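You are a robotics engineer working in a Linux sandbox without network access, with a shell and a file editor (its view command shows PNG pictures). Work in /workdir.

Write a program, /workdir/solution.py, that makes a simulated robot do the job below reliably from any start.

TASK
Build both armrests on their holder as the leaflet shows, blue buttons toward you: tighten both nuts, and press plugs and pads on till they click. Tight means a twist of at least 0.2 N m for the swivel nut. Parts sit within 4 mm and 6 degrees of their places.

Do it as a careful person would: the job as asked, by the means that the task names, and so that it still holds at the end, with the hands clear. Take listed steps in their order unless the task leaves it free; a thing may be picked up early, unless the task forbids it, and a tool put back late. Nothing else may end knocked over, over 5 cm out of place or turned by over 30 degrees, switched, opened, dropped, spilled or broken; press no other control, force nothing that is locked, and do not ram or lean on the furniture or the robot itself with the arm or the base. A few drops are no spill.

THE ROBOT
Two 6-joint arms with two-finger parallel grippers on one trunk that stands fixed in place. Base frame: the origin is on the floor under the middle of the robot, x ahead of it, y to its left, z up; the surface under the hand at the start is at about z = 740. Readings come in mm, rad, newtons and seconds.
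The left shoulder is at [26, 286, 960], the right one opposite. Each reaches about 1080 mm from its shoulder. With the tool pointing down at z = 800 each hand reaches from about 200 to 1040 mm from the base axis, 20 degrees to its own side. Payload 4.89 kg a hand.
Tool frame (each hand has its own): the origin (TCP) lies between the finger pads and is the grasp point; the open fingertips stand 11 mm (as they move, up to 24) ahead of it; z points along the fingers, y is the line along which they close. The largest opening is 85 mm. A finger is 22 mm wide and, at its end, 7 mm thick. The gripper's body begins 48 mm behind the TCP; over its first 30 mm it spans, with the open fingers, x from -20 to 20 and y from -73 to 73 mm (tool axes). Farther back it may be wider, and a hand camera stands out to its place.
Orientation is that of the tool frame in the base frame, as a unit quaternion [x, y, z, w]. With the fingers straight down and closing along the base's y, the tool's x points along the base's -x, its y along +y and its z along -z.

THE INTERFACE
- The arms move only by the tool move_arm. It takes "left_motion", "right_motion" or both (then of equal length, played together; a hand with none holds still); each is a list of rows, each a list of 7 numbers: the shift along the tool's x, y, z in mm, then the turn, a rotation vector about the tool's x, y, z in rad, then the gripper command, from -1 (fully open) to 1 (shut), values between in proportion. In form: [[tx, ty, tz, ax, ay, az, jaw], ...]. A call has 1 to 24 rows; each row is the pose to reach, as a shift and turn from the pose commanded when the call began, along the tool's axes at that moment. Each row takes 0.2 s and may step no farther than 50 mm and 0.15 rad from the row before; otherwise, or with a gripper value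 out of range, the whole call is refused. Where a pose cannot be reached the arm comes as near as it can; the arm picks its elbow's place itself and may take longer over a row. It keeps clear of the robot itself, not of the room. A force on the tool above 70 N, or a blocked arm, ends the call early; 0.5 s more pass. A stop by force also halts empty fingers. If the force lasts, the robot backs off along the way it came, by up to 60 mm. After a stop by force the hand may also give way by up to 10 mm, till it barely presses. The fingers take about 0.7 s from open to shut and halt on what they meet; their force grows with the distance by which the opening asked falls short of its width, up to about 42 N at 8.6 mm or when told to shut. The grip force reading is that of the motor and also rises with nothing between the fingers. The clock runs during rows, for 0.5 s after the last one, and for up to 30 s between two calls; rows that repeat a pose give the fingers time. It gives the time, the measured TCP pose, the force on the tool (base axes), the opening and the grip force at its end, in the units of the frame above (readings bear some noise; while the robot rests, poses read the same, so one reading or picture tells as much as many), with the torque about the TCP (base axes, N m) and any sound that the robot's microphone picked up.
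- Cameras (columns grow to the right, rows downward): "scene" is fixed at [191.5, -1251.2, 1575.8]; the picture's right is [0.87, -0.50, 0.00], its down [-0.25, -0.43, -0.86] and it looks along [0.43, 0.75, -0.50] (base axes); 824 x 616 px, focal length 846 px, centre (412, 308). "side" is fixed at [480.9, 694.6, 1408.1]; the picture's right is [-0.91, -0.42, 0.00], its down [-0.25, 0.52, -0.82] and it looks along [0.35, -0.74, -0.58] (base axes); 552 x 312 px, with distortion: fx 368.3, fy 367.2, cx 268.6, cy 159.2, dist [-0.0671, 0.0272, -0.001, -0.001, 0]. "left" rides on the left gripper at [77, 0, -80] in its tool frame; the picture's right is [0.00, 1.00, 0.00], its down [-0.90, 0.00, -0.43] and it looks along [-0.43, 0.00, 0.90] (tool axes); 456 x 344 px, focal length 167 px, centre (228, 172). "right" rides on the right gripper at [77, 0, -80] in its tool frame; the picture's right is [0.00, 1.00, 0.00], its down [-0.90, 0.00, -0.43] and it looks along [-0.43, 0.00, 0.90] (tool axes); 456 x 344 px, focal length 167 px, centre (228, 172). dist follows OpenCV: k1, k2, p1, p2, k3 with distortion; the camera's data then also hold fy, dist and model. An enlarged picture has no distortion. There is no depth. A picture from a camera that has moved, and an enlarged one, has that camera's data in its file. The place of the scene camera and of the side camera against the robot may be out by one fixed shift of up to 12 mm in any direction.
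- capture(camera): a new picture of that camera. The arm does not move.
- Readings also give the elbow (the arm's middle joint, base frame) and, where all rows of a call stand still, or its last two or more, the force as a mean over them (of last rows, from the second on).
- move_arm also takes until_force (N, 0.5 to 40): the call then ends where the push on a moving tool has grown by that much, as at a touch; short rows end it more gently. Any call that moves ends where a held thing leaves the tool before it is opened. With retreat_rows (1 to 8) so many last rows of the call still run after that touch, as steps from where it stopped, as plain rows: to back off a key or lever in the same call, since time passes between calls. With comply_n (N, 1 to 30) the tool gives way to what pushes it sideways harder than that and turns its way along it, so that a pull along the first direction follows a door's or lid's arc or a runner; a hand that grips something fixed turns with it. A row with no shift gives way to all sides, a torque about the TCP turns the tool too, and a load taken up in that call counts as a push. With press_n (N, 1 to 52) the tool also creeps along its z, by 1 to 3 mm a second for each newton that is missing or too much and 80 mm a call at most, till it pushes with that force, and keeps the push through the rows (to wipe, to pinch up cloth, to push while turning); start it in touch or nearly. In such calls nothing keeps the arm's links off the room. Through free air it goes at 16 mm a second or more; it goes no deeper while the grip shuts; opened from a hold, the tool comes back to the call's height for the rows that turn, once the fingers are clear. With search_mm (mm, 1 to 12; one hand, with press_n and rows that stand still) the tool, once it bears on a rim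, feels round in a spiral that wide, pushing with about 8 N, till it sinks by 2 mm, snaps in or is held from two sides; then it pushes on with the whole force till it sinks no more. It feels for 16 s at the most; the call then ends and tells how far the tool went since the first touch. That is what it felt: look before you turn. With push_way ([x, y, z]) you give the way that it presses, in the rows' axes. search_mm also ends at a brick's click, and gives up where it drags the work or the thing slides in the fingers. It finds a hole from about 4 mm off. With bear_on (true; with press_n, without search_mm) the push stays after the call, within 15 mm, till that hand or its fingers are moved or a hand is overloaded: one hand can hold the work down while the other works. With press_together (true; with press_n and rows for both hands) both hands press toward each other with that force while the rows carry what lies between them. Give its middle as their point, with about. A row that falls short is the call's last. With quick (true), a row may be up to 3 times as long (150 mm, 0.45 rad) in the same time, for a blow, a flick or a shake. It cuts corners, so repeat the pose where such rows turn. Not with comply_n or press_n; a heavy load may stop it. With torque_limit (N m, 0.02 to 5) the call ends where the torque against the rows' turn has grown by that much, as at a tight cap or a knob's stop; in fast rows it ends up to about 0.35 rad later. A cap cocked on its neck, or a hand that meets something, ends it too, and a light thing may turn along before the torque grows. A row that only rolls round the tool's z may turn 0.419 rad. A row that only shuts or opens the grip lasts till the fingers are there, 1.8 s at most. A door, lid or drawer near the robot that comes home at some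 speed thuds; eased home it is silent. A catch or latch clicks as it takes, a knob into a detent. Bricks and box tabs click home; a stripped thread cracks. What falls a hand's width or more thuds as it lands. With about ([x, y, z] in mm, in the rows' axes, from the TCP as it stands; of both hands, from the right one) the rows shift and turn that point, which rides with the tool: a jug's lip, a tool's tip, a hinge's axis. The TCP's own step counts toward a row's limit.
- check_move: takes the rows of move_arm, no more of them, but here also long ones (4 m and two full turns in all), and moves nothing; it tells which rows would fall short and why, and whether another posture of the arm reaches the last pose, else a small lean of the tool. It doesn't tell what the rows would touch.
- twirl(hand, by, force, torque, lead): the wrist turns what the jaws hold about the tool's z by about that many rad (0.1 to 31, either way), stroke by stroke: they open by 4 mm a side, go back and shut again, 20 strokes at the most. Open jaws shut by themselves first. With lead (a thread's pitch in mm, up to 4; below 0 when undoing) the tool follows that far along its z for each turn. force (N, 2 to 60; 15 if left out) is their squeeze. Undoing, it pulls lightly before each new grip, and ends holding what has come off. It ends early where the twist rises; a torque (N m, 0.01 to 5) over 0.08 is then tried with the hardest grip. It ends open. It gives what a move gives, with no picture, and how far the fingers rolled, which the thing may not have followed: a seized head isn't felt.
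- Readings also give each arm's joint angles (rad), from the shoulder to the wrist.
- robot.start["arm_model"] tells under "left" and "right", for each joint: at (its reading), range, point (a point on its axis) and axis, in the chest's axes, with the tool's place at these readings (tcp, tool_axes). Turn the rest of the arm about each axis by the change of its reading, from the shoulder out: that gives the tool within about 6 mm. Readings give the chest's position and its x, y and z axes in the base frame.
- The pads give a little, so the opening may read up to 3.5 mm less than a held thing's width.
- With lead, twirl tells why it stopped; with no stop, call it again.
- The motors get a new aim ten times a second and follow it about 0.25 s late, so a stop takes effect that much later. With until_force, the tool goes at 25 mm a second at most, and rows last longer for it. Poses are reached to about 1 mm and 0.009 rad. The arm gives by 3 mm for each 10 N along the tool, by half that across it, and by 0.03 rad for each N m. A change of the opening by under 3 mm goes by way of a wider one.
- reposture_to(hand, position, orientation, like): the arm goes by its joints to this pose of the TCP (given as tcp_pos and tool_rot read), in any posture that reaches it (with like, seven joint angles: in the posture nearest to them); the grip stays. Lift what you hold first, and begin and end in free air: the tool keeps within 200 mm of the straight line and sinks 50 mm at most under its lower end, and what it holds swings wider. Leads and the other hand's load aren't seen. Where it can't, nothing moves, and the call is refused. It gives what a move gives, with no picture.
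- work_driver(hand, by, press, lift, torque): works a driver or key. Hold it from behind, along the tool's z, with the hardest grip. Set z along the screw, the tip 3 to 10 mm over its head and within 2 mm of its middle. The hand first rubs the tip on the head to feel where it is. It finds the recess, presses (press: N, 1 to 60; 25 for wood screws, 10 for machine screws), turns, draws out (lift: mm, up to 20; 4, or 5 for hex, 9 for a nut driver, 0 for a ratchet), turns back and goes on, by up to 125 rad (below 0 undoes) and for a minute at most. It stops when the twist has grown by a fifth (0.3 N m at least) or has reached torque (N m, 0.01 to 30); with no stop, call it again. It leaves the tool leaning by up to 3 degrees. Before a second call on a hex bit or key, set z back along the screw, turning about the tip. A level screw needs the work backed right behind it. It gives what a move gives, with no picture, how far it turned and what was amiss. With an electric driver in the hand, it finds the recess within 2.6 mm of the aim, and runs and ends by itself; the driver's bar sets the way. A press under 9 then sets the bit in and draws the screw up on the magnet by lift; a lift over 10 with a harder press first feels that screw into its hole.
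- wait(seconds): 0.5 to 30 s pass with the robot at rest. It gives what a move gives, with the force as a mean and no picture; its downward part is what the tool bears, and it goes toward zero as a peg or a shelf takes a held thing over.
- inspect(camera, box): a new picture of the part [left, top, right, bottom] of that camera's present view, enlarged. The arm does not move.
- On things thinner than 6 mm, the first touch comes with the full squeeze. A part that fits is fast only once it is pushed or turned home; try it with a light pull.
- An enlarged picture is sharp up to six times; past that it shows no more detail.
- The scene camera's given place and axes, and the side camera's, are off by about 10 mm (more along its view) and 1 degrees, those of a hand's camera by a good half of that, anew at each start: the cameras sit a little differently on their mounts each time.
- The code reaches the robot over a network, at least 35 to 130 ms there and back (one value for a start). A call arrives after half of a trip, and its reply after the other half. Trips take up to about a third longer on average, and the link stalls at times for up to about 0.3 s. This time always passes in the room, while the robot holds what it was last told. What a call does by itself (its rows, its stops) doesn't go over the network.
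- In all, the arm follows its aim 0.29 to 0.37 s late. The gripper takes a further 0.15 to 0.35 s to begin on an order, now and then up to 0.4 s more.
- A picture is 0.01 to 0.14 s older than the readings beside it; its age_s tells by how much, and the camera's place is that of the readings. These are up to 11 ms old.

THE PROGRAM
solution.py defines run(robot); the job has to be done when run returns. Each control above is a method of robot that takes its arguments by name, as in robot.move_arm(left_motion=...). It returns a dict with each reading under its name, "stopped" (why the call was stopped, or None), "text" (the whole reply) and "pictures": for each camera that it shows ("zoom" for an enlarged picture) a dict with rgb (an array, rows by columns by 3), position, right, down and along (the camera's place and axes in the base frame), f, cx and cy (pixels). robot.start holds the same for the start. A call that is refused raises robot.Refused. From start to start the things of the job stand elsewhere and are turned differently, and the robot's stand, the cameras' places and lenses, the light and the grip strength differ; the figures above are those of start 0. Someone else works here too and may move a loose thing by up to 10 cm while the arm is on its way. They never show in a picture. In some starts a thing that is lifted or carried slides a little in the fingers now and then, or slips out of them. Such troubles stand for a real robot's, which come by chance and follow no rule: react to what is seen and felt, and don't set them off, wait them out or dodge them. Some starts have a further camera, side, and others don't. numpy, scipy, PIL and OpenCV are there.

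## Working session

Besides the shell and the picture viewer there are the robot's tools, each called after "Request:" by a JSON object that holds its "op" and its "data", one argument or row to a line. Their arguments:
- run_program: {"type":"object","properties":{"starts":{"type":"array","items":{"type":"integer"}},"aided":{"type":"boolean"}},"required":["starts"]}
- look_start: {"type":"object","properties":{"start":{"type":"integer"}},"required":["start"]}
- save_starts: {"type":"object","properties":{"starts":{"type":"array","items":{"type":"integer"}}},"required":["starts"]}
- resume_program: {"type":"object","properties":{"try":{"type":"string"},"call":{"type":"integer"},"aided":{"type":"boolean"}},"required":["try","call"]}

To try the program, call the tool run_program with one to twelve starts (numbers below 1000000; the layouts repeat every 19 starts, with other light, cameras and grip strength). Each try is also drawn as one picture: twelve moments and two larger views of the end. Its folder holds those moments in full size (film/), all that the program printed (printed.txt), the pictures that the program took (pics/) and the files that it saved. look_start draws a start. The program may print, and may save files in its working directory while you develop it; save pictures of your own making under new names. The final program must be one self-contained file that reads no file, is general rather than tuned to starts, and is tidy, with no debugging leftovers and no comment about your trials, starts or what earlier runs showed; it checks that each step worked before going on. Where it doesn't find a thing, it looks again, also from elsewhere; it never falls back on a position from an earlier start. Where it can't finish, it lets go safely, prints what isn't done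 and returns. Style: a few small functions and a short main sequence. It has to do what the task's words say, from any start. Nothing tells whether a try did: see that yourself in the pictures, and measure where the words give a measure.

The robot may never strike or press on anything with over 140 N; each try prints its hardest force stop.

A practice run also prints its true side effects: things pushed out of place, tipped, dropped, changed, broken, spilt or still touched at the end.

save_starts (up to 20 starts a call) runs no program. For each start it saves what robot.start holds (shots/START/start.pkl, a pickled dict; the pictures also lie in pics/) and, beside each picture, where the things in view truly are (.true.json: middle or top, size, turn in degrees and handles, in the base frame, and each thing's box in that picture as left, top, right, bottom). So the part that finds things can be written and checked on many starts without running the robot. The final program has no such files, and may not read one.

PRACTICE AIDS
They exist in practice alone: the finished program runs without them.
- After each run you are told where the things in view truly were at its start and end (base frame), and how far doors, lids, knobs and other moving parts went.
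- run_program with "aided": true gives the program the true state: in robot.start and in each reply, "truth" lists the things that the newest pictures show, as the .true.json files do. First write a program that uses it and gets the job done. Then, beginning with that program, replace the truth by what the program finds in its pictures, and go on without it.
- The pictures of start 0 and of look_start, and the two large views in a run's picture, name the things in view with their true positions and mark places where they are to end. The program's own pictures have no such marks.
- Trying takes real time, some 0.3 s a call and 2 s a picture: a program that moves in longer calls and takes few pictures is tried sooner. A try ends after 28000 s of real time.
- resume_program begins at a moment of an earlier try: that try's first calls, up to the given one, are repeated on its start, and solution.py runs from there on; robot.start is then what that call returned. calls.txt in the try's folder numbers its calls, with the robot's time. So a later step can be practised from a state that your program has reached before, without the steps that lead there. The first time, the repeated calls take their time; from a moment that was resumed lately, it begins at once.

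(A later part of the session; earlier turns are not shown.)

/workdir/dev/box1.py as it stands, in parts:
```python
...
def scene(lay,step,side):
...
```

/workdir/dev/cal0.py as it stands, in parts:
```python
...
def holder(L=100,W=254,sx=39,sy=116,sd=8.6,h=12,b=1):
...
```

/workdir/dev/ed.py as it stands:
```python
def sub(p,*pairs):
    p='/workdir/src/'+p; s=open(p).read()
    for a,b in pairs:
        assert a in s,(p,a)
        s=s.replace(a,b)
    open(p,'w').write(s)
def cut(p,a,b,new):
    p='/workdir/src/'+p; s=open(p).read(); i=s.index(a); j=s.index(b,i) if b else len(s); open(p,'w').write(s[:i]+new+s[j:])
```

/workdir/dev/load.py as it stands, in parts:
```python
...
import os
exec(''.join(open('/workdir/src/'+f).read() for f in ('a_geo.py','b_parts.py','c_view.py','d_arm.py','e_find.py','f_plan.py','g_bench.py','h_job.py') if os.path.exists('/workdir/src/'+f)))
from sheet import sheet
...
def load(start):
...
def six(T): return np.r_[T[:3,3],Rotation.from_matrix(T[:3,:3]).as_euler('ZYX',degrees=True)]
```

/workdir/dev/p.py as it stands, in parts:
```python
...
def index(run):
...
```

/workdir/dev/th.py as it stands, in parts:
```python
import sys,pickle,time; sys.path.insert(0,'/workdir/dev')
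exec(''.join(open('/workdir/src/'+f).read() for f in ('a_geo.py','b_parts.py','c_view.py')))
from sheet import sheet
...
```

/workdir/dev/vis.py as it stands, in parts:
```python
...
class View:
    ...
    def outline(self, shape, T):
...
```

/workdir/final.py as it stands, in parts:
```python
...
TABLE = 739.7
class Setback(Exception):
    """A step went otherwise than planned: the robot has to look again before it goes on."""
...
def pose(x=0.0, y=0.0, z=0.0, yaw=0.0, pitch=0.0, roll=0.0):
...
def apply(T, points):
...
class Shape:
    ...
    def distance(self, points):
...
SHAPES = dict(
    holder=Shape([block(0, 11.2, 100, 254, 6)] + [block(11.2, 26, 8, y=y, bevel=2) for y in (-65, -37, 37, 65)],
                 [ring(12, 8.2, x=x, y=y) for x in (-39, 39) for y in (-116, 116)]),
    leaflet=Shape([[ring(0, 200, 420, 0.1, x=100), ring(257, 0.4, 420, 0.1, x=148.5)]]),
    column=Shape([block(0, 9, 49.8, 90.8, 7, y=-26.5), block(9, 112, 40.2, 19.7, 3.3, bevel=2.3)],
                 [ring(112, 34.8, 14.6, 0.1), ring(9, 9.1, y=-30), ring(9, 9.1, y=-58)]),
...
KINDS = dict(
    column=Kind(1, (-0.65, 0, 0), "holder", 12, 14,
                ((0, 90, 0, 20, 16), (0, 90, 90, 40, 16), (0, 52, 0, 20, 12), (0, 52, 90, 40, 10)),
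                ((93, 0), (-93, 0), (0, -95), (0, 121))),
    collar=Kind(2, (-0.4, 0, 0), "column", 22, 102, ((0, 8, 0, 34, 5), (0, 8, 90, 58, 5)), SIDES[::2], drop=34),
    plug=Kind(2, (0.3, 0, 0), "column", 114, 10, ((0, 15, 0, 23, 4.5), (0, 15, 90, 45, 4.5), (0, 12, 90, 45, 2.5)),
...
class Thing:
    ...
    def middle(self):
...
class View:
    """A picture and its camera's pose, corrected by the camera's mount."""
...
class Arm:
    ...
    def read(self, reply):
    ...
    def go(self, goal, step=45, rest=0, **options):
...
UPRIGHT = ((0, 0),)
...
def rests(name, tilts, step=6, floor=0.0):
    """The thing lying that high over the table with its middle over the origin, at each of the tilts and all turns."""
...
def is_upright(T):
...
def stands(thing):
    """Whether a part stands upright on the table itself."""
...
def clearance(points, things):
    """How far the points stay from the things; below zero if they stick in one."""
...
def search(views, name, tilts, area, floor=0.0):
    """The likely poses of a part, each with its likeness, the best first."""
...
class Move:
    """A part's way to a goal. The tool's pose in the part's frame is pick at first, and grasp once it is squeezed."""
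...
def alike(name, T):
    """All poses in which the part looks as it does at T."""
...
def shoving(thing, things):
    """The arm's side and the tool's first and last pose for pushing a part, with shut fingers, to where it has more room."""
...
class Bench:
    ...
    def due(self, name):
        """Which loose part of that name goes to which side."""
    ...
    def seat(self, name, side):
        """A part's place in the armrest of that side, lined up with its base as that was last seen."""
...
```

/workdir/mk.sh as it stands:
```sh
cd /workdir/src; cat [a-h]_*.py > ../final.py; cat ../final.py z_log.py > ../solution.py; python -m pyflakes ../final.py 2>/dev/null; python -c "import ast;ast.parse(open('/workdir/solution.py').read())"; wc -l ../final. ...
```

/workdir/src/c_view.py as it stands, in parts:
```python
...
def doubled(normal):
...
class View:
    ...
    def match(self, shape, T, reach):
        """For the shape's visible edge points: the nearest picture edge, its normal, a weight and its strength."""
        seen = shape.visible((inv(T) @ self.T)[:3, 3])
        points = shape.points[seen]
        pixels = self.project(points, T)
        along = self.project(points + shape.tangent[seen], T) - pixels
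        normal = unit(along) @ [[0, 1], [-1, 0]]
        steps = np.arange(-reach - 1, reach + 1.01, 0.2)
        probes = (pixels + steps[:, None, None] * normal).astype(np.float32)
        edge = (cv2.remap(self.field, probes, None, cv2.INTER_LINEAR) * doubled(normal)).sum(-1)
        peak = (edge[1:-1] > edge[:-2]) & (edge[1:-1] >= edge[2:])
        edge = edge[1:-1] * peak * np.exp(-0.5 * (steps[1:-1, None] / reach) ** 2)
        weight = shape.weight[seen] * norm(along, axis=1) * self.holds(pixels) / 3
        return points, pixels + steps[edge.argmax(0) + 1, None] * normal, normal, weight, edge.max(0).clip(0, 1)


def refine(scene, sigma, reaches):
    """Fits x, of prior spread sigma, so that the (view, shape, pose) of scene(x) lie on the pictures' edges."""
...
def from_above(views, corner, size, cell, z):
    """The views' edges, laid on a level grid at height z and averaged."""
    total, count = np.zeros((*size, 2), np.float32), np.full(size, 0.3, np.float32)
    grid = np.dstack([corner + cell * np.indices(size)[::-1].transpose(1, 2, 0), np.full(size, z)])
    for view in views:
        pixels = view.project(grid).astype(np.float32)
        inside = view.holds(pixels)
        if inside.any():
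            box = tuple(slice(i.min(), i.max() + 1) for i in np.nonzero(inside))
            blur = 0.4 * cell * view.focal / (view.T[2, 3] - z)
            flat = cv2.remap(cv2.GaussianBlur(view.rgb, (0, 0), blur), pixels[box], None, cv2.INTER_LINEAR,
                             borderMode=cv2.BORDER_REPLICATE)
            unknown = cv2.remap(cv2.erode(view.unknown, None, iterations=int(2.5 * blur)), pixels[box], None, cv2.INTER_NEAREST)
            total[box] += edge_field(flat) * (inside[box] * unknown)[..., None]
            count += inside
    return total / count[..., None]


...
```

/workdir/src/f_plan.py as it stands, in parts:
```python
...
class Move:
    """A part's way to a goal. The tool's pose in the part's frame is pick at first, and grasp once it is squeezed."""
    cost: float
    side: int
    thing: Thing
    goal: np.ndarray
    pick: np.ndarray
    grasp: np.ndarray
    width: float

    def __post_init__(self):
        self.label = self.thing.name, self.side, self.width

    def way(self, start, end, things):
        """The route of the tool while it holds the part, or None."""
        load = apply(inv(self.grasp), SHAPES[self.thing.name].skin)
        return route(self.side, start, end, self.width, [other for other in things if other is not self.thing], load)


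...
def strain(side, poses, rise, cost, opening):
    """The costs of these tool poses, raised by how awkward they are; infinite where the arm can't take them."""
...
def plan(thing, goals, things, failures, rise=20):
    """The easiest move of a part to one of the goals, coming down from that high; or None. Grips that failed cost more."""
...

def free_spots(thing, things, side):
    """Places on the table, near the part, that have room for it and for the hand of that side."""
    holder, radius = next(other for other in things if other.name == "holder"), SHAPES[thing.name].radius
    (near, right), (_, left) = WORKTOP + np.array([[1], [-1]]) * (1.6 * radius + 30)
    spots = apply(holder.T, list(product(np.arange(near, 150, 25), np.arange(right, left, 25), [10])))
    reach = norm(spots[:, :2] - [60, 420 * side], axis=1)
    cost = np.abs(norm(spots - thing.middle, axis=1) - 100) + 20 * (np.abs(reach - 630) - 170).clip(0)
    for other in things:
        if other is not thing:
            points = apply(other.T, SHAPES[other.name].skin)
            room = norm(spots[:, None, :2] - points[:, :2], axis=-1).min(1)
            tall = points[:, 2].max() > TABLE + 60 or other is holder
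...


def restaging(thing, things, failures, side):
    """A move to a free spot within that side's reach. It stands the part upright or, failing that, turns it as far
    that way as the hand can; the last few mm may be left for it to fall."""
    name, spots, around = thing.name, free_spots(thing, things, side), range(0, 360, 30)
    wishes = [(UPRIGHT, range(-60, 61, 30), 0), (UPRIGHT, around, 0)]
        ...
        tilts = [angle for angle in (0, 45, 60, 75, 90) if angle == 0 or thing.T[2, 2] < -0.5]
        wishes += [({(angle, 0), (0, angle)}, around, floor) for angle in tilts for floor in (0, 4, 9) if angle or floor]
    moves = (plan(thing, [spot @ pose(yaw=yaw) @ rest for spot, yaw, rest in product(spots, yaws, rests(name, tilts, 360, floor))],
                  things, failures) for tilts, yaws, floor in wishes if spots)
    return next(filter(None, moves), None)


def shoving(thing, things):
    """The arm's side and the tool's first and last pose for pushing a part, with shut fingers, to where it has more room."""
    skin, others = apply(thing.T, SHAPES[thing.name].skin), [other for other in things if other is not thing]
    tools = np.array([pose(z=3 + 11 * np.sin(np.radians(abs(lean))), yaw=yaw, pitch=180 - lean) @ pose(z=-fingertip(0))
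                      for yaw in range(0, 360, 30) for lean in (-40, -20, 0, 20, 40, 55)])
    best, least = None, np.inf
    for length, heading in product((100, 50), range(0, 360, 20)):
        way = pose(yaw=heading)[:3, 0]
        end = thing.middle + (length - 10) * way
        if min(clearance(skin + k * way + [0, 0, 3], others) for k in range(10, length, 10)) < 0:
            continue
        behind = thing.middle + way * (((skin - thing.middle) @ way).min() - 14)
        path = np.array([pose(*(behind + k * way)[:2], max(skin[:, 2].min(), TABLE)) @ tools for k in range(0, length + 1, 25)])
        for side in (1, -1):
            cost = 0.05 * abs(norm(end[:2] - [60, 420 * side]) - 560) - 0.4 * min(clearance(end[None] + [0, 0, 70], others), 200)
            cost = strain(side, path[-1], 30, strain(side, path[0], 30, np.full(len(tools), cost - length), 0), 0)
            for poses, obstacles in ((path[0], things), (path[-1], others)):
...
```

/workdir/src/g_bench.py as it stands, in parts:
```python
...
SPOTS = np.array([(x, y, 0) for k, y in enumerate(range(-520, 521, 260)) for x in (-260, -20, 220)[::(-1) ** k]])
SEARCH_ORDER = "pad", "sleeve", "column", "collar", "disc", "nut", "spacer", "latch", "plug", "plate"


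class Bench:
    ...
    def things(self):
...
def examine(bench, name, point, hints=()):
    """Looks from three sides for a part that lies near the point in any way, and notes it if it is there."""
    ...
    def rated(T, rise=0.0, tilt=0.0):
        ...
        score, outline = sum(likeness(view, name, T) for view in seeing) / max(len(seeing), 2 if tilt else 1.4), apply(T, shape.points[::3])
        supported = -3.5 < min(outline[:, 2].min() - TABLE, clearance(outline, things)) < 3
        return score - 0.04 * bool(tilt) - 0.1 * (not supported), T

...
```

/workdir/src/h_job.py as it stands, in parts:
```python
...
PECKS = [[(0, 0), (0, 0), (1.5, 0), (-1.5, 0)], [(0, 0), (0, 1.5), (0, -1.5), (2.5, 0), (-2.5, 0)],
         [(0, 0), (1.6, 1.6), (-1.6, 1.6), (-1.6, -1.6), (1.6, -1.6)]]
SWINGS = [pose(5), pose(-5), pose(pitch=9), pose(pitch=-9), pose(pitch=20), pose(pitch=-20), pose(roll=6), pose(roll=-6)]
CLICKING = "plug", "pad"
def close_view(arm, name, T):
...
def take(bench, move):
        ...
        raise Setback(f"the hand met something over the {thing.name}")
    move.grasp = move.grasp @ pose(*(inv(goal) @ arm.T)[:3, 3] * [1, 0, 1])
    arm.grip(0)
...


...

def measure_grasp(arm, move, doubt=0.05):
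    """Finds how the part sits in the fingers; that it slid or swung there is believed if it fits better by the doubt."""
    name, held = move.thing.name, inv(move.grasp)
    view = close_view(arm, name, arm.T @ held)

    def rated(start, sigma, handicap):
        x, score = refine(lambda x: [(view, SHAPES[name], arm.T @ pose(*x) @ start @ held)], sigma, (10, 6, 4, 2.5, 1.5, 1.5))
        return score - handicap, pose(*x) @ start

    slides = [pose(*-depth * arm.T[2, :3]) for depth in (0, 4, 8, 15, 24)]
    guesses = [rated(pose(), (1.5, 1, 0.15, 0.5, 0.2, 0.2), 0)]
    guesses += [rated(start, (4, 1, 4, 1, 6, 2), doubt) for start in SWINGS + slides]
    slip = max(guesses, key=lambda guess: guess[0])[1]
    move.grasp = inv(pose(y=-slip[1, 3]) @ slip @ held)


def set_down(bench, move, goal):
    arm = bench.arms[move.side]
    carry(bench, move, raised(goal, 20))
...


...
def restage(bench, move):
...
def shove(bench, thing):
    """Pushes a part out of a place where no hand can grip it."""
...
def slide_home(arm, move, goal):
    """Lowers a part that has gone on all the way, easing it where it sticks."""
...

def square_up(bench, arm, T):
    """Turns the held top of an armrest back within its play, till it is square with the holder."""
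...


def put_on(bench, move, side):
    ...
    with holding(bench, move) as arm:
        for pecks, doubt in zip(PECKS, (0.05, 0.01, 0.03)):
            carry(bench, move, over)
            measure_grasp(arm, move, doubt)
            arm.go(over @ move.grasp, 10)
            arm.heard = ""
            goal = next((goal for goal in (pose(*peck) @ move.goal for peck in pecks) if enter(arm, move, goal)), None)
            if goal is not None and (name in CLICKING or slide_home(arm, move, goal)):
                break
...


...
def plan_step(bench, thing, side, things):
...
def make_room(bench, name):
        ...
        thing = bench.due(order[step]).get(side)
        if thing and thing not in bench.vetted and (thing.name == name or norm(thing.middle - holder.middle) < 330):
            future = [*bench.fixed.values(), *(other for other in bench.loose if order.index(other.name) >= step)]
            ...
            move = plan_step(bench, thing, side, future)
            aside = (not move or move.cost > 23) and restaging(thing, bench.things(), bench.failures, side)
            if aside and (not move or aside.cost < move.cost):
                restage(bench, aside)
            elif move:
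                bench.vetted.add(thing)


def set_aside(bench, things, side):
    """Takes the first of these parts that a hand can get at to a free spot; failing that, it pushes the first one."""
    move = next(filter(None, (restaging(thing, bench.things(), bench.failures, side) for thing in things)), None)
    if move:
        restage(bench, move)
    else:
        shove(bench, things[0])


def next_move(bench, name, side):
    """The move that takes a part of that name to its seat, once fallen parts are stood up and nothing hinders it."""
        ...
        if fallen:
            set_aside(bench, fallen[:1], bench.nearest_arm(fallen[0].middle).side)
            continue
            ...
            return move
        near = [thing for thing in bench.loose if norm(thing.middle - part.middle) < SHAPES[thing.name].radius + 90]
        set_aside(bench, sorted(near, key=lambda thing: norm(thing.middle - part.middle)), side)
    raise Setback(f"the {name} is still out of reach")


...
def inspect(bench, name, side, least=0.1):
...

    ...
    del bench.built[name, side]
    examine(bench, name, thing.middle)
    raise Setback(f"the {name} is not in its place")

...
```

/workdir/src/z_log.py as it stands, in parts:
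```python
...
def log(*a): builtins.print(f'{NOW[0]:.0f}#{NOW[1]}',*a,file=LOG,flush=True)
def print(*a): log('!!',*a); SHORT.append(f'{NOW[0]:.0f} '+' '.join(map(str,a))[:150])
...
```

```bash
cd /workdir; export OMP_NUM_THREADS=1 OPENBLAS_NUM_THREADS=1; python - <<'EOF'
exec(open('dev/ed.py').read())
sub('c_view.py',
('''        edge = (cv2.remap(self.field, probes, None, cv2.INTER_LINEAR) * doubled(normal)).sum(-1)
''','''        samples = cv2.remap(self.field, probes, None, cv2.INTER_LINEAR) if len(seen) else probes
        edge = (samples * doubled(normal)).sum(-1)
'''),
('''view.focal / (view.T[2, 3] - z)''','''view.focal / max(view.T[2, 3] - z, 50)'''))
sub('f_plan.py',
('''    """A move to a free spot within that side's reach. It stands the part upright or, failing that, turns it as far
    that way as the hand can; the last few mm may be left for it to fall."""
''','''    """A move to a free spot within that side's reach. It stands the part upright or, failing that, turns it as far
    that way as the hand can, if at all; the last few mm may be left for it to fall."""
'''),
('''for floor in (0, 4, 9) if angle or floor]
''','''for floor in (0, 4, 9) if angle or floor]
        x, y, z = thing.T[2, :3]
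        wishes.append(([np.degrees([np.arctan2(-x, np.hypot(y, z)), np.arctan2(y, z)])], around, 0))
'''))
cut('h_job.py','def measure_grasp(','def set_down(','''def measure_grasp(arm, move, doubt=0.05):
    """Finds how the part sits in the fingers; that it slid down or swung there is believed if it fits better by the doubt."""
    plumb = arm.T @ pose(pitch=np.degrees(np.arctan2(-arm.T[2, 0], -arm.T[2, 2])))
    name, held = move.thing.name, inv(plumb) @ arm.T @ inv(move.first_grasp)
    view = close_view(arm, name, plumb @ held)

    def rated(start, sigma, handicap):
        x, score = refine(lambda x: [(view, SHAPES[name], plumb @ pose(*x) @ start @ held)], sigma, (10, 6, 4, 2.5, 1.5, 1.5))
        return score - handicap, pose(*x) @ start

    guesses = [rated(pose(), (1.5, 1, 0.15, 0.5, 0.2, 0.2), 0)]
    guesses += [rated(start, (0.2, 1, 4, 0.5, 0.5, 0.2), doubt) for start in SLIDES]
    guesses += [rated(start, (4, 1, 4, 1, 6, 2), doubt * (4 if stands(move.thing) else 1)) for start in SLIDES + SWINGS]
    slip = max(guesses, key=lambda guess: guess[0])[1]
    move.grasp = inv(plumb @ pose(y=-slip[1, 3]) @ slip @ held) @ arm.T


''')
cut('h_job.py','PECKS = ','SWINGS = ','''PECKS = [[(0, 0), (-0.8, 0), (0.8, 0), (-1.6, 0), (1.6, 0)], [(0, 0), (0, 1.5), (0, -1.5), (-2.5, 0), (2.5, 0)],
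         [(0, 0), (-1.3, 1.3), (-1.3, -1.3), (1.3, 1.3), (1.3, -1.3)]]
SLIDES = [pose(z=depth) for depth in (0, 4, 8, 14, 20, 27)]
''')
sub('f_plan.py',
('''    """A part's way to a goal. The tool's pose in the part's frame is pick at first, and grasp once it is squeezed."""
''','''    """A part's way to a goal. The tool's pose in the part's frame is pick at first, and grasp once it is squeezed;
    first_grasp stays as it was before the part could slide."""
'''),
('''        self.label = self.thing.name, self.side, self.width
''','''        self.label = self.thing.name, self.side, self.width
        self.first_grasp = self.grasp
'''))
sub('h_job.py',
('''    move.grasp = move.grasp @ pose(*(inv(goal)''','''    move.first_grasp = move.grasp = move.grasp @ pose(*(inv(goal)'''),
('''def square_up(''','''def on_rim(arm, move):
    """Whether the tool has come to rest just where the part, had it not slid, would meet the rim."""
    kind = KINDS[move.thing.name]
    return abs((arm.T - move.goal @ move.first_grasp)[2, 3] - (kind.entry - kind.drop)) < 1.8


def square_up('''),
('''zip(PECKS, (0.05, 0.01, 0.03))''','''zip(PECKS, (0.05, 0.015, 0.1))'''),
('''            arm.go(over @ move.grasp, 10)
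''','''            arm.go(over @ move.grasp, 10, until_force=10)
'''),
('''(name in CLICKING or slide_home(arm, move, goal)):''','''(name in CLICKING or slide_home(arm, move, goal) and not on_rim(arm, move)):'''),
('''def set_aside(bench, things, side):
    """Takes the first of these parts that a hand can get at to a free spot; failing that, it pushes the first one."""
    move = next(filter(None, (restaging(thing, bench.things(), bench.failures, side) for thing in things)), None)
    if move:
        restage(bench, move)
    else:
        shove(bench, things[0])
''','''def set_aside(bench, part, side):
    """Takes the part or else one of its neighbours to a free spot; failing that, it pushes the part."""
    near = [thing for thing in bench.loose if norm(thing.middle - part.middle) < SHAPES[thing.name].radius + 90]
    near.sort(key=lambda thing: norm(thing.middle - part.middle))
    move = next(filter(None, (restaging(thing, bench.things(), bench.failures, side) for thing in near)), None)
    if move:
        restage(bench, move)
    else:
        shove(bench, part)
'''),
('''set_aside(bench, fallen[:1], bench''','''set_aside(bench, fallen[0], bench'''),
('''        near = [thing for thing in bench.loose if norm(thing.middle - part.middle) < SHAPES[thing.name].radius + 90]
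        set_aside(bench, sorted(near, key=lambda thing: norm(thing.middle - part.middle)), side)
''','''        set_aside(bench, part, side)
'''),
('''    examine(bench, name, thing.middle)
    raise Setback(f"the {name} is not in its place")''','''    cocked = [thing.T @ pose(yaw=yaw) @ pose(-4.5, 0, 8, 0, 40) @ pose(yaw=-yaw) for yaw in range(0, 360, 90)]
    examine(bench, name, thing.middle, cocked)
    raise Setback(f"the {name} is not in its place")'''))
sub('g_bench.py',
('''        supported = -3.5 < min(outline[:, 2].min() - TABLE, clearance(outline, things)) < 3
''','''        height, gap = outline[:, 2].min() - TABLE, clearance(outline, things)
        supported = min(height, gap) < 3 and height > -3.5 and gap > (-12 if name in SOCKETED else -3.5)
'''),
('''"latch", "plug", "plate"
''','''"latch", "plug", "plate"
SOCKETED = "latch", "plug"  # these go into hollows that the shapes leave out
'''))
EOF
bash mk.sh; cp final.py solution.py; cat dev/held2.py | head -30
```

```text
1454 ../final.py
exec(open('/workdir/dev/load.py').read())
import re
for run in sys.argv[1:]:
    O=pickle.load(open(f'/workdir/runs/{run}/views.pkl','rb'))
    for line in open(f'/workdir/runs/{run}/log.txt'):
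        m=re.search(r' held (\d+) \[(.*)\]',line)
        if not m: continue
        p=O[int(m[1])]; d=pose(*map(float,m[2].split())); name,T=p['fits'][-1]
        held=inv(d)@inv(p['tool'])@T; view=View(p,p['mount'])
        def rated(start,sigma):
            x,score=refine(lambda x:[(view,SHAPES[name],p['tool']@pose(*x)@start@held)],sigma,(10,6,4,2.5,1.5,1.5))
            return score,pose(*x)@start
        a=rated(pose(z=.5),(1.5,1,.08,.5,.2,.2))
        b=max([rated(pose(x,0,z,0,s,r),(4,1,4,1,6,1+abs(r)/4)) for x,z,s,r in ((0,0,0,0),(5,0,0,0),(-5,0,0,0),(0,5,0,0),(0,0,9,0),(0,0,-9,0),(0,0,0,6),(0,0,0,-6))],key=lambda g:g[0])
        print(run[4:],m[1],name,f'{a[0]:.2f}',six(a[1]),'|',f'{b[0]-a[0]:.2f}',six(b[1]) if b[0]>a[0]+.01 else '')
```

```bash
cd /workdir; export OMP_NUM_THREADS=1 OPENBLAS_NUM_THREADS=1; python - <<'EOF'
exec(open('dev/ed.py').read())
cut('h_job.py','def set_aside(','def next_move(','''def set_aside(bench, part, side):
    """Takes the part to a free spot, or else a neighbour that hinders this; failing that, it pushes the part."""
    things = bench.things()
    near = [thing for thing in bench.loose if 0 < norm(thing.middle - part.middle) < SHAPES[thing.name].radius + 90]
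    near.sort(key=lambda thing: clearance(part.middle[None], [thing]))
    move = restaging(part, things, bench.failures, side)
    if near and not move and (restaging(part, [thing for thing in things if thing not in near], bench.failures, side)
                              or not shoving(part, things)):
        move = next(filter(None, (restaging(thing, things, bench.failures, side) for thing in near)), None)
    if move:
        restage(bench, move)
    else:
        shove(bench, part)


''')
EOF
bash mk.sh; cp final.py solution.py
cat > dev/held3.py <<'EOF'
exec(open('/workdir/dev/load.py').read())
import re,types
for run in sys.argv[1:]:
    O=pickle.load(open(f'/workdir/runs/{run}/views.pkl','rb'))
    for line in open(f'/workdir/runs/{run}/log.txt'):
        m=re.search(r'  held (\d+) \[(.*?)\]',line)
        if not m: continue
        p=O[int(m[1])]; d=pose(*map(float,m[2].split())); name,T=p['fits'][-1]
        held=inv(d)@inv(p['tool'])@T; view=View(p,p['mount']); close_view=lambda *a:view
        out=[]
        for doubt in (0.05,0.015):
            mv=Move(0,1,Thing(name,pose(z=TABLE)),None,None,inv(held),0); measure_grasp(types.SimpleNamespace(T=p['tool']),mv,doubt); out.append(six(inv(mv.grasp)@inv(held)))
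        if max(abs(o).max() for o in out+[six(d)])>1: print(run[4:],m[1],name,six(d),'->',*out)
EOF
python dev/held3.py 019_start105 020_start14 021_start132 014_start19 014_start95 014_start76 014_start38 2>&1 | cut -c1-200
cat > dev/plan4.py <<'EOF'
__name__='x'; exec(open('/workdir/dev/box1.py').read())
import warnings; warnings.simplefilter('ignore')
rng=np.random.default_rng(int(os.environ.get('S',0)))
trace=[]
def restage(b,m):
    tilt=np.degrees(np.arccos(m.goal[2,2].clip(-1,1))); same=abs(m.goal[2,:3]@m.thing.T[2,:3])>0.999 and m.goal[2,:3]@m.thing.T[2,:3]>0
    trace.append((m.thing.name[:3] if m.thing is not th else '')+('=' if same else '')+f't{tilt:.0f}')
    T=m.goal
    if tilt>1 and not same:   # falls to the nearest rest
        R=rests(m.thing.name,UPRIGHT+KINDS[m.thing.name].falls,5); A=alike(m.thing.name,T)
        r=max(R,key=lambda r:max(np.trace(r[:3,:3].T@a[:3,:3]) for a in A)); T=pose(*apply(T,SHAPES[m.thing.name].middle)[:2])@r
    m.thing.T=T
def shove(b,thing):
    r=shoving(thing,b.things())
    if not r: raise Setback('NONE')
    trace.append('sh'); thing.T=pose(*(r[2]-r[1])[:2,3]*0.85)@thing.T
for name in sys.argv[1:]:
  for tilt in KINDS[name].falls+UPRIGHT:
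    line=''; t0=time.process_time()
    for k in range(int(os.environ.get('N',4))):
        lay=rng.integers(19); side=int(rng.choice([-1,1])); b=scene(lay,name,side)
        th=b.due(name)[side]; p0=th.middle; p1=b.seat(name,side)[:3,3]; b.loose.remove(th)
        for _ in range(200):
            p=p0+(p1-p0)*rng.random()+rng.normal(0,50,3)
            th.T=pose(p[0],p[1],0,rng.random()*360)@rests(name,[tilt],360)[0]
            if all(SHAPES[o.name].distance(apply(inv(o.T)@th.T,SHAPES[name].skin)).min()>1 for o in b.things()): break
        b.loose.append(th); rel=(th.middle-b.fixed['holder'].middle)[:2].round().astype(int); trace.clear()
        try:
            for it in range(7):
                if stands(th) and plan_step(b,th,side,b.things()): break
                set_aside(b,th,side if stands(th) else (1 if th.middle[1]>0 else -1))
            else: trace.append('LOOP')
        except Setback: trace.append('NONE')
        line+=' | '+(f'L{lay} {rel[0]},{rel[1]} ' if len(trace)>3 or 'NONE' in trace else '')+' '.join(trace)
    print(name,tilt,line,f'{time.process_time()-t0:.0f}s',flush=True)
EOF
(N=10 timeout 500 python dev/plan4.py nut latch spacer disc plug > /tmp/a.txt 2>&1 &) ; N=6 timeout 480 python dev/plan4.py pad plate collar sleeve column > /tmp/b.txt 2>&1; cat /tmp/a.txt /tmp/b.txt
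```

```text
1458 ../final.py
start105 27 latch [ 0.6 -0.   0.1  0.   0.   0. ] -> [ 0.6 -0.   0.1 -0.  -0.   0. ] [-0.1  0.   1.2 -0.1 -0.2  0. ]
start14 43 plug [-7.4  0.   0.  -0.  23.2  0.4] -> [ 0.1 -0.   0.2 -0.2  0.   0.3] [-7.4 -0.  -0.   0.3 23.1  0.6]
Traceback (most recent call last):
  File "/workdir/dev/held3.py", line 5, in <module>
    for line in open(f'/workdir/runs/{run}/log.txt'):
                ~~~~^^^^^^^^^^^^^^^^^^^^^^^^^^^^^^^^
FileNotFoundError: [Errno 2] No such file or directory: '/workdir/runs/014_start19/log.txt'
nut (0, 50)  | t0 | t0 | L13 69,34 pad=t0 NONE | t0 | t0 | t0 | t0 | L0 91,-105 NONE | t0 =t0 | t0 120s
nut (0, 90)  | t0 | sh t0 | t0 =t0 | L8 98,-75 pad=t0 NONE | t0 | t0 | t0 | t0 | t0 | t0 20s
nut (0, 180)  | t75 t0 =t0 | t75 t0 | t75 t0 | L6 200,-352 t75 sh sh t0 =t0 | t75 t0 =t0 | t75 t0 | t75 t0 | L3 2,-189 t75 sh t0 =t0 | t75 t0 | t75 t0 29s
nut (0, 0)  | =t0 |  |  |  |  |  |  |  |  | =t0 62s
latch (0, 90)  | t0 | =t90 t0 | pad=t0 t0 | t0 | dis=t0 t0 | t0 | t0 | t0 | L18 78,-27 sh nut=t0 pad=t0 NONE | pad=t0 =t90 t0 24s
pad (0, 180)  | t45 | =t180 t45 | t45 | L0 94,-23 NONE | t45 | L17 98,56 sh NONE 109s
pad (0, 90)  | L5 118,-214 sh sh sh sh sh sh NONE | L15 -33,-274 sh sh sh sh sh sh sh LOOP | L0 29,-156 sh sh sh sh sh sh sh LOOP | L8 87,-180 sh sh sh sh sh sh sh LOOP | L6 -1,188 sh sh sh sh sh sh sh LOOP | L13 112,160 sh sh sh sh sh sh sh LOOP 36s
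pad (0, 0)  |  |  |  |  |  | L5 91,-16 NONE 25s
plate (0, 180)  | =t180 t90 | t75 | t45 | t60 | t45 | t60 7s
plate (0, 157)  | t75 | L11 186,328 sh sh sh NONE | t75 | t90 | t75 | t75 6s
plate (0, 90)  | t0 | L12 68,328 sh sh sh sh sh t0 | t0 | t0 | t0 | t0 19s
plate (0, 0)  |  |  |  |  |  |  1s
collar (0, 90)  | t0 | t0 | t0 =t0 | t0 | t0 | pad=t0 t0 5s
collar (90, 0)  | t0 | t0 | t0 | t0 | t0 =t0 | t0 2s
collar (0, 0)  |  |  |  |  |  |  1s
sleeve (0, 92.6)  | t0 | t0 | t0 | t0 | t0 | t0 3s
sleeve (0, -92.6)  | =t93 t0 | t0 | =t93 t0 | t0 | t0 | t0 3s
sleeve (101.6, 0)  | =t102 t0 | t0 | t0 | t0 | t0 | t0 3s
sleeve (-101.6, 0)  | t0 | t0 | L11 175,-383 sh sh sh sh sh sh NONE | t0 | t0 | t0 8s
sleeve (0, 0)  |  |  |  |  | =t0 |  1s
column (93, 0)  | t0 | =t93 t0 | t0 | t0 | t0 | t0 4s
column (-93, 0)  | =t93 t0 | t0 | t0 | t0 | t0 | t0 3s
column (0, -95)  | t0 | t0 | dis=t0 =t95 t0 | =t95 t0 | t0 | t0 5s
column (0, 121)  | t0 | sle=t0 t0 | t75 t0 | t45 | t0 | t45 15s
column (0, 0)  |  |  |  |  |  |  1s
```

```bash
cd /workdir; export OMP_NUM_THREADS=1 OPENBLAS_NUM_THREADS=1; grep -B8 -A8 'held 43' runs/020_start14/log.txt | cut -c1-170; cat > dev/map1.py <<'EOF'
__name__='x'; exec(open('/workdir/dev/box1.py').read())
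import warnings; warnings.simplefilter('ignore')
name=sys.argv[1]
for lay in map(int,sys.argv[2:]):
    b=scene(lay,name,1); th=b.due(name)[1]; b.loose=[th]; H=b.fixed['holder']; print(lay,H.middle,b.fixed['leaflet'].T[:2,3])
    goal=[pose(550,y,TABLE,a) for y in (-300,300) for a in range(0,360,30)]
    for x in (140,120,100,80,65,35,0,-35,-65,-90):
        row=''
        for y in range(-180,181,30):
            th.T=pose(*H.middle[:2]+[x,y],TABLE+12*(abs(x)<50 and abs(y)<127))
            if clearance(apply(th.T,SHAPES[name].skin),list(b.built.values()))<0: row+='#'; continue
            m=plan(th,goal,b.things(),b.failures)
            row+='.' if m else 's' if shoving(th,b.things()) else 'X'
        print(f'{x:4}',row,flush=True)
EOF
python - <<'EOF'
import pickle
for l in range(19):
    t=pickle.load(open(f'/workdir/dev/found{l}.pkl','rb')); print(l,t[0][1][:2,3].round(),(t[1][1]-t[0][1])[:2,3].round(),end='; ')
EOF
(timeout 400 python dev/map1.py nut 18 > /tmp/a.txt 2>&1 &) ; time timeout 400 python dev/map1.py nut 3 > /tmp/b.txt 2>&1; sleep 20; cat /tmp/a.txt /tmp/b.txt
```

```text
211#88 drop at [ 766.4 -237.3  901.4   -0.3   42.9    0.4]
212#89     right [ 786.9 -237.6  928.5] w 47.9  ['heard: thud'] 
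222#98     search plug (0,) [([688.0, -244.0, 750.0], np.float64(0.51)), ([947.0, -596.0, 750.0], np.float64(0.13)), ([708.0, -248.0, 762.0], np.float64(0.06))]
256#105   examine 39 plug [ 688. -244.  750.] [(array([ 688.8, -254.7,  750.4, -179. ,    0.5,   67.5]), array([ 689., -245.,  754.]))] cpu 89 [([875.0, 124.0, 750.0], [2
256#105 update 35 4 () missing [] cpu 89
256#105 restage plug arm1 cost 21 w45 L8/60 from [ 688.8 -254.7  750.4 -179.     0.5   67.5] to [619.4 -80.  739.7 -30.    0.    0. ]
272#109   close 42 [ 0.   0.2 -0.5  0.1] 0.27
281#112   took w 44.8 42.3
289#115   held 43 [-7.4  0.   0.   0.  23.2  0.4]
293#117     lower 2.7 [-0.7 -0.5] F [0.6 0.3 0.6] stop
315#127   examine 44 plug [619. -80. 750.] [(array([623.1, -72. , 748.8, -30. ,  -1.2,  86.2]), array([618., -81., 749.]))] cpu 98 [([875.0, 124.0, 750.0], [23.0, 45.0, 2
315#127 restage plug arm-1 cost 24 w45 L26/60 from [623.1 -72.  748.8 -30.   -1.2  86.2] to [ 469.3 -104.5  739.7  -60.     0.     0. ]
329#130   close 47 [ 0.4  0.  -0.7 -0.1] 0.02
332#132 !! the plug is not where it was
353#142     search plug (0,) [([618.0, -81.0, 751.0], np.float64(0.55)), ([614.0, -89.0, 751.0], np.float64(0.33)), ([406.0, -63.0, 750.0], np.float64(0.16))]
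388#149   examine 52 plug [618. -81. 751.] [(array([623.1, -71.7, 751.1, -29.9,   0. ,  90. ]), array([618., -81., 751.]))] cpu 130 [([875.0, 124.0, 750.0], [23.0, 45.0, 
388#149 update 48 4 () missing [] cpu 130
0 [ 800. -160.] [208. -33.]; 1 [800. -10.] [210.  29.]; 2 [ 750. -161.] [207. -14.]; 3 [850. -10.] [211.   7.]; 4 [750. -10.] [210. -29.]; 5 [801. -60.] [210.  -2.]; 6 [749. -10.] [212.  63.]; 7 [750.  40.] [209.  -1.]; 8 [750. -60.] [219.  -3.]; 9 [ 750. -110.] [218.  13.]; 10 [750.  40.] [220. -20.]; 11 [850. -60.] [219. -94.]; 12 [850. -10.] [191. -12.]; 13 [800. -11.] [214. -20.]; 14 [800.  40.] [218. -51.]; 15 [800. -60.] [210.  19.]; 16 [800. -61.] [213.  -2.]; 17 [750. -60.] [218.  20.]; 18 [ 750. -160.] [209.   1.]; 18 [ 750.4 -160.4  752.8] [ 959.2 -159.7]
 140 .........s...
 120 .............
 100 ...s.....Xs..
  80 ..sXX...sss..
  65 ..sXXX.XXXs..
  35 ..X###.###X..
spacer (0, 90)  | t0 =t0 | sh t0 =t0 | t0 =t0 | sh t0 =t0 | t0 =t0 | sh t0 =t0 | t0 =t0 | t0 =t0 | L6 154,-61 sh sh sh sh sh sh sh LOOP | t0 =t0 32s
spacer (0, 0)  |  |  | pad=t0 |  |  |  |  |  |  |  8s
disc (0, 90)  | t0 | L8 101,52 sh sh t0 =t0 | t0 | t0 | L6 147,-183 sh sh sh sh sh sh sh LOOP | t0 | t0 | t0 | t0 | t0 25s
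disc (0, 0)  |  |  |  |  |  |  |  |  |  |  3s
plug (0, 90)  | t0 | t0 | t0 | t0 | t0 | t0 | t0 | t0 | t0 | t0 4s
plug (90, 0)  | t0 | t0 | t0 | t0 | t0 | t0 | t0 | t0 | t0 | t0 =t0 4s
plug (0, 65)  | t0 | t0 | t0 | t0 | t0 | t0 | t0 | t0 | t0 | t0 5s
plug (61, 0)  | t0 | t0 | t0 | t0 | t0 | t0 | t0 | t0 | t0 =t0 | t0 7s
plug (0, 180)  | t75 t0 | t75 t0 | t75 t0 | t90 t0 | t75 t0 | t75 t0 | t75 t0 | t75 t0 | t90 t0 | t75 t0 8s
plug (0, 0)  |  |  |  |  |  |  |  |  |  |  4s
3 [849.6 -10.3 752.7] [1060.8   -3.3]
 140 ...XXXXXXX...
 120 ...XXXXXXX...
 100 ...XXXXXXX...
  80 ...XXX.XXX...
  65 ..sXXXXXXXs..
  35 ..X###X###X..
   0 ..####X####..
 -35 ..X###.###X..
real	6m40.011s
user	5m39.493s
sys	0m13.652s
```

```bash
cd /workdir; export OMP_NUM_THREADS=1 OPENBLAS_NUM_THREADS=1; pkill -f dev/map1; pkill -f dev/plan4; python - <<'EOF'
exec(open('dev/ed.py').read())
sub('f_plan.py',
('''def free_spots(''','''def behind(holder, points, side):
    """Whether the way from the points to that side's armrest leads behind the holder, where the hands will lack room."""
    local = apply(inv(holder.T), points)
    return (local[..., 0] > 30) & (side * local[..., 1] < 150 + local[..., 0])


def free_spots('''),
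('''+ 20 * (np.abs(reach - 630) - 170).clip(0)
''','''+ 20 * (np.abs(reach - 630) - 170).clip(0)
    cost += 1e4 * behind(holder, spots + [10, 0, 0], side)
'''),
('''def shoving(''','''def plucking(thing, things, failures, side):
    """A move to a free spot for a small fallen part, pinched from any side as if it were an upright nut; or None."""
    if is_upright(thing.T) or SHAPES[thing.name].radius > 20:
        return None
    nut = Thing("nut", pose(*thing.middle[:2], apply(thing.T, SHAPES[thing.name].points)[:, 2].min()))
    move = restaging(nut, [nut if other is thing else other for other in things], failures, side)
    shift = inv(thing.T) @ nut.T
    return move and Move(move.cost, move.side, thing, move.goal @ inv(shift), shift @ move.pick, shift @ move.grasp, move.width)


def shoving('''),
('''for pushing a part, with shut fingers, to where it has more room."""
''','''for pushing a part, with shut fingers, to where it has more room.
    A pad that lies on its edge is pushed high up, so that it tips onto its underside."""
'''),
('''    best, least = None, np.inf
''','''    on_edge = thing.name == "pad" and abs(thing.T[2, 1]) > 0.9
    best, least, height = None, np.inf, max(skin[:, 2].min(), TABLE) + 42 * on_edge
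'''),
('''        if min(clearance(skin + k * way + [0, 0, 3], others) for k in range(10, length, 10)) < 0:
            continue
        behind = thing.middle + way * (((skin - thing.middle) @ way).min() - 14)
        path = np.array([pose(*(behind + k * way)[:2], max(skin[:, 2].min(), TABLE)) @ tools for k in range(0, length + 1, 25)])
''','''        if min(clearance(skin + k * way + [0, 0, 3], others) for k in range(10, length, 10)) < 0:
            continue
        start = thing.middle + way * (((skin - thing.middle) @ way).min() - 14)
        path = np.array([pose(*(start + k * way)[:2], height) @ tools for k in range(0, length + 1, 25)])
'''),
('''            cost = strain(side, path[-1]''','''            cost += on_edge * 200 * norm(way + thing.T[:3, 2])
            cost = strain(side, path[-1]'''))
sub('h_job.py',
('''            aside = (not move or move.cost > 23) and restaging(thing, bench.things(), bench.failures, side)
            if aside and (not move or aside.cost < move.cost):
''','''            boxed_in = not move or (step > max(order.index(name), order.index("sleeve")) and behind(holder, thing.middle, side))
            aside = (boxed_in or move.cost > 23) and restaging(thing, bench.things(), bench.failures, side)
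            if aside and (boxed_in or aside.cost < move.cost):
'''),
('''    move = restaging(part, things, bench.failures, side)
    if near''','''    move = restaging(part, things, bench.failures, side) or plucking(part, things, bench.failures, side)
    if near'''))
EOF
bash mk.sh; cp final.py solution.py; cat dev/plan2.py; cat src/z_drop.py src/z_slip.py
```

```text
1479 ../final.py
exec(open('/workdir/dev/load.py').read())
def desc(m):
    a,b=m.thing.T@m.grasp,m.goal@m.grasp
    return f"{m.thing.name[:4]}{m.cost:.0f}(w{m.width:.0f} L{np.degrees(np.arccos(-a[2,2])):.0f}/{np.degrees(np.arccos(-b[2,2].clip(-1,1))):.0f})"
def restage(bench,m):
    global line
    line+=' >'+desc(m)+str(m.goal[:2,3].round()); m.thing.T=m.goal
def shove(bench,thing):
    global line
    f=shoving(thing,bench.things()); line+=f' SHOVE {thing.name} {thing.middle.round()} {f and (f[2]-f[1])[:2,3].round()}'
    if not f: raise Setback('x')
    thing.T=pose(*(f[2]-f[1])[:2,3]*0.9)@thing.T
_plan=plan
def plan(thing,*a):
    t=time.process_time(); m=_plan(thing,*a)
    if os.environ.get("V"): print(thing.name,thing.middle,len(a[0]),m and desc(m),round(time.process_time()-t,1),flush=True)
    return m
def mkbench(lay):
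    things=[Thing(n,T) for n,T in pickle.load(open(f'/workdir/dev/found{lay}.pkl','rb'))]; things[0].T[2,3]=TABLE
    b=Bench.__new__(Bench); b.fixed={t.name:t for t in things[:2]}; b.loose=things[2:]; b.built={}; b.vetted=set(); b.failures=Counter(); return b
if __name__=='__main__':
  for lay in map(int,sys.argv[1:]):
    t0=time.process_time(); b=mkbench(lay); line=''
    for name in KINDS:
        for side in (-1,1):

            try: m=next_move(b,name,side); th=m.thing
            except Setback: line+=f' NONE {name}{side}'; th=[t for t in b.loose if t.name==name][0]; m=None
            if m and (m.cost>20 or m.width==8): line+=' '+desc(m)
            if m and m.side!=side: line+=' x'+name[:3]
            b.loose.remove(th); th.T=b.seat(name,side); b.built[name,side]=th
    print(lay,line,f'{time.process_time()-t0:.0f}s',flush=True)


def _run(robot):
    CAP[0]=1150
    bench=Bench(robot); find_holder(bench); take_stock(bench)
    rng=np.random.default_rng(int(abs(robot.start['left_tcp_pos'][1])*10+abs(robot.start['right_tcp_pos'][0])*1000))
    for name in rng.choice(list(KINDS),8,replace=False,p=np.array([2,1,3,2,2,.7,3,.7,3,2.6])/20):
        name=str(name); log('==== drop',name); t0=NOW[0]
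        side=int(rng.choice([-1,1])); thing=bench.due(name)[side]
        move=restaging(thing,bench.things(),bench.failures,side)
        if not move: continue
        try:
            with holding(bench,move) as arm:
                h=rng.uniform(70,130); carry(bench,move,raised(move.goal,h+30))
                if name in ('plate','pad'): G=arm.aim@pose(roll=rng.choice([-1,1])*rng.uniform(45,60)); G=raised(G,20)
                else: G=arm.aim@pose(pitch=rng.uniform(20,50),roll=rng.uniform(-35,35)) if lean(arm.aim)<15 else arm.aim
                if gaps(arm.side,G[None],move.width,bench.things())[1:].min()>10: arm.go(G,25,rest=2)
                log('drop at',six(arm.T@inv(move.grasp))); arm.grip(move.width+25); arm.play([arm.aim]*3)
                bench.loose.remove(thing)
        except Setback as e: print('harness',e)
        for attempt in range(5):
            try:
                look_again(bench,max(bench.arms.values(),key=lambda arm:norm(arm.T-parked(arm))).T[:3,3])
                if bench.missing(): break
                for _ in range(5):
                    fallen=[t for t in bench.loose if not stands(t)]
                    if bench.missing(): raise Setback('missing')
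                    if not fallen: break
                    set_aside(bench,fallen[:1],bench.nearest_arm(fallen[0].middle).side)
                break
            except Setback as e: log('!!',e)
        bad=[t for t in bench.loose if not stands(t)]
        print(name,'OK' if not bad and not bench.missing() else f'FAIL {bench.missing()}',round(NOW[0]-t0))
        if bench.missing(): return
        for t in bad: bench.loose.remove(t); bench.fixed[len(bench.fixed)]=t


RNG=[]; DROPS=[0]; _carry=carry
def carry(bench,move,goal):
    arm=bench.arms[move.side]
    if not RNG: RNG.append(np.random.default_rng(int(abs(arm.robot.start['left_tcp_pos'][1])*10+abs(arm.robot.start['right_tcp_pos'][0])*1000)+7))
    rng=RNG[0]
    if DROPS[0]<3 and not hasattr(move,'seen') and rng.random()<0.11:
        legs=move.way(arm.aim,goal@move.grasp,bench.things())
        if legs:
            DROPS[0]+=1; left=40+rng.exponential(260); cut=[]
            for leg in legs:
                s=np.r_[0,np.cumsum(norm(np.diff(leg[:,:3,3],axis=0),axis=1))]
                if left>0: cut.append(leg[s<=left])
                left-=s[-1]
            arm.follow(cut,25,rest=1); log('==== DROP',move.thing.name,six(arm.T@inv(move.grasp)))
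            arm.grip(move.width+14); arm.play([arm.aim]); arm.grip(0)
            SHORT.append(f'{NOW[0]:.0f} DROP {move.thing.name}')
    move.seen=1
    _carry(bench,move,goal)
```

```bash
cd /workdir; export OMP_NUM_THREADS=1 OPENBLAS_NUM_THREADS=1; (timeout 560 python -W ignore dev/plan2.py 0 1 2 3 4 5 6 7 8 > /tmp/p2a.txt 2>&1 &) ; timeout 560 python -W ignore dev/plan2.py 9 10 11 12 13 14 15 16 17 18 > /tmp/p2b.txt 2>&1; while pgrep -f dev/plan2 >/dev/null; do sleep 3; done; cat /tmp/p2a.txt /tmp/p2b.txt | sed -E 's/\(w[0-9]+ L[0-9]+\/[0-9]+\)//g; s/\. +/,/g; s/\.\]/]/g; s/\[ /[/g'
```

```text
0  >plat5[725,-552] >plat18[572,72] >pad5[601,-175] slee19 xdis xpla 54s
1  >plat5[698,-477] >pad11[875,-249] >pad16[601,151] xlat 47s
2  >pad11[550,-101] >pad9[624,149] xcol >plat24[796,98] xpad 43s
3  >latc11[703,203] >pad31[675,425] >pad6[650,-100] >slee15[690,-485] 20s
4  >pad5[550,351] xcol xcol >disc16[860,-390] xdis xpad xpad 15s
5  >latc14[780,-321] >latc28[704,204] >plat14[673,423] >spac7[746,246] >nut15[625,-151] >pad12[602,-424] xcol xlat >spac16[846,-329] xnut 46s
6  >latc17[553,-147] >spac6[570,-80] >pad14[550,-449] coll21 xplu xplu >disc16[859,-391] pad21 xpad 25s
7  >nut5[775,349] >spac19[846,320] pad20 16s
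8  >disc6[560,-67] >spac6[546,-181] >spac6[570,-6] >nut5[676,-326] xcol xplu >slee12[842,-535] xdis xspa pad28 21s
9  >plat5[824,248] >spac7[571,-4] >nut6[700,149] >pad6[576,-524] xcol xplu xspa pad55 30s
10  >latc18[554,78] >plat9[798,348] >pad5[551,-399] >pad5[551,476] xcol plug20 xlat xlat 25s
11  >latc14[779,-322] >spac6[671,-180] >pad27[650,300] >pad18[926,-299] >slee22[841,-460] >slee37[989,390] 19s
12  >coll13[652,-48] >latc16[654,104] >plat8[674,273] >pad22[676,-349] >slee19[615,-485] >spac19[845,-404] 14s
13  >plat14[622,196] >spac7[647,-231] >spac16[621,-82] >nut5[599,122] >pad5[604,-451] xcol slee18 24s
14  >plat5[771,-351] >spac19[620,-3] >pad11[678,477] >slee19[588,-433] 17s
15  >colu12[863,-531] >latc6[630,-223] >latc13[702,253] >spac7[595,-56] >slee24[912,390] disc21 24s
16  >colu17[695,-541] >colu13[569,184] >plat21[548,-78] >spac7[595,-30] pad24 18s
17  >latc16[603,-271] >latc5[554,4] >spac11[496,-79] >pad5[725,-325] xcol xplu >slee24[666,265] xlat xspa pad26 32s
18  >colu29[788,-631] >latc6[554,-199] >spac6[547,-257] >nut7[672,98] >pad20[756,-600] xcol xplu xlat xpad 34s
```

```bash
cd /workdir; export OMP_NUM_THREADS=1 OPENBLAS_NUM_THREADS=1; grep '^9' /tmp/p2b.txt; python - <<'EOF'
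import pickle,numpy as np
for n,T in pickle.load(open('/workdir/dev/found9.pkl','rb')):
    if n in('pad','holder','leaflet'): print(n,T[:2,3].round(),np.degrees(np.arctan2(T[1,0],T[0,0])).round())
exec(open('dev/ed.py').read())
sub('h_job.py',('thing not in bench.vetted','(thing, side) not in bench.vetted'),('bench.vetted.add(thing)','bench.vetted.add((thing, side))'))
EOF
V=1 python -W ignore dev/plan2.py 9 | grep -E '^(pad|9)'
```

```text
9  >plat5(w48 L0/0)[824. 248.] >spac7(w22 L0/0)[571.  -4.] >nut6(w26 L0/0)[700. 149.] >pad6(w58 L0/0)[ 576. -524.] xcol xplu xspa pad55(w58 L20/20) 30s
holder [ 750. -110.] -0.0
leaflet [968. -97.] -1.0
pad [771.  65.] -1.0
pad [ 784. -291.] -2.0
pad [ 784.  -290.7  755.9] 2 pad34(w58 L20/20) 1.2
pad [ 784.  -290.7  755.9] 5 pad6(w58 L0/0) 0.1
pad [771.2  65.3 755.9] 2 pad55(w58 L20/20) 3.5
pad [ 575.7 -524.   755.9] 2 pad6(w58 L0/0) 0.1
pad [ 575.7 -524.   755.9] 2 pad6(w58 L0/0) 0.1
pad [771.2  65.3 755.9] 2 pad55(w58 L20/20) 4.2
9  >plat5(w48 L0/0)[824. 248.] >spac7(w22 L0/0)[571.  -4.] >nut6(w26 L0/0)[700. 149.] >pad6(w58 L0/0)[ 576. -524.] xcol xplu xspa pad55(w58 L20/20) 24s
```

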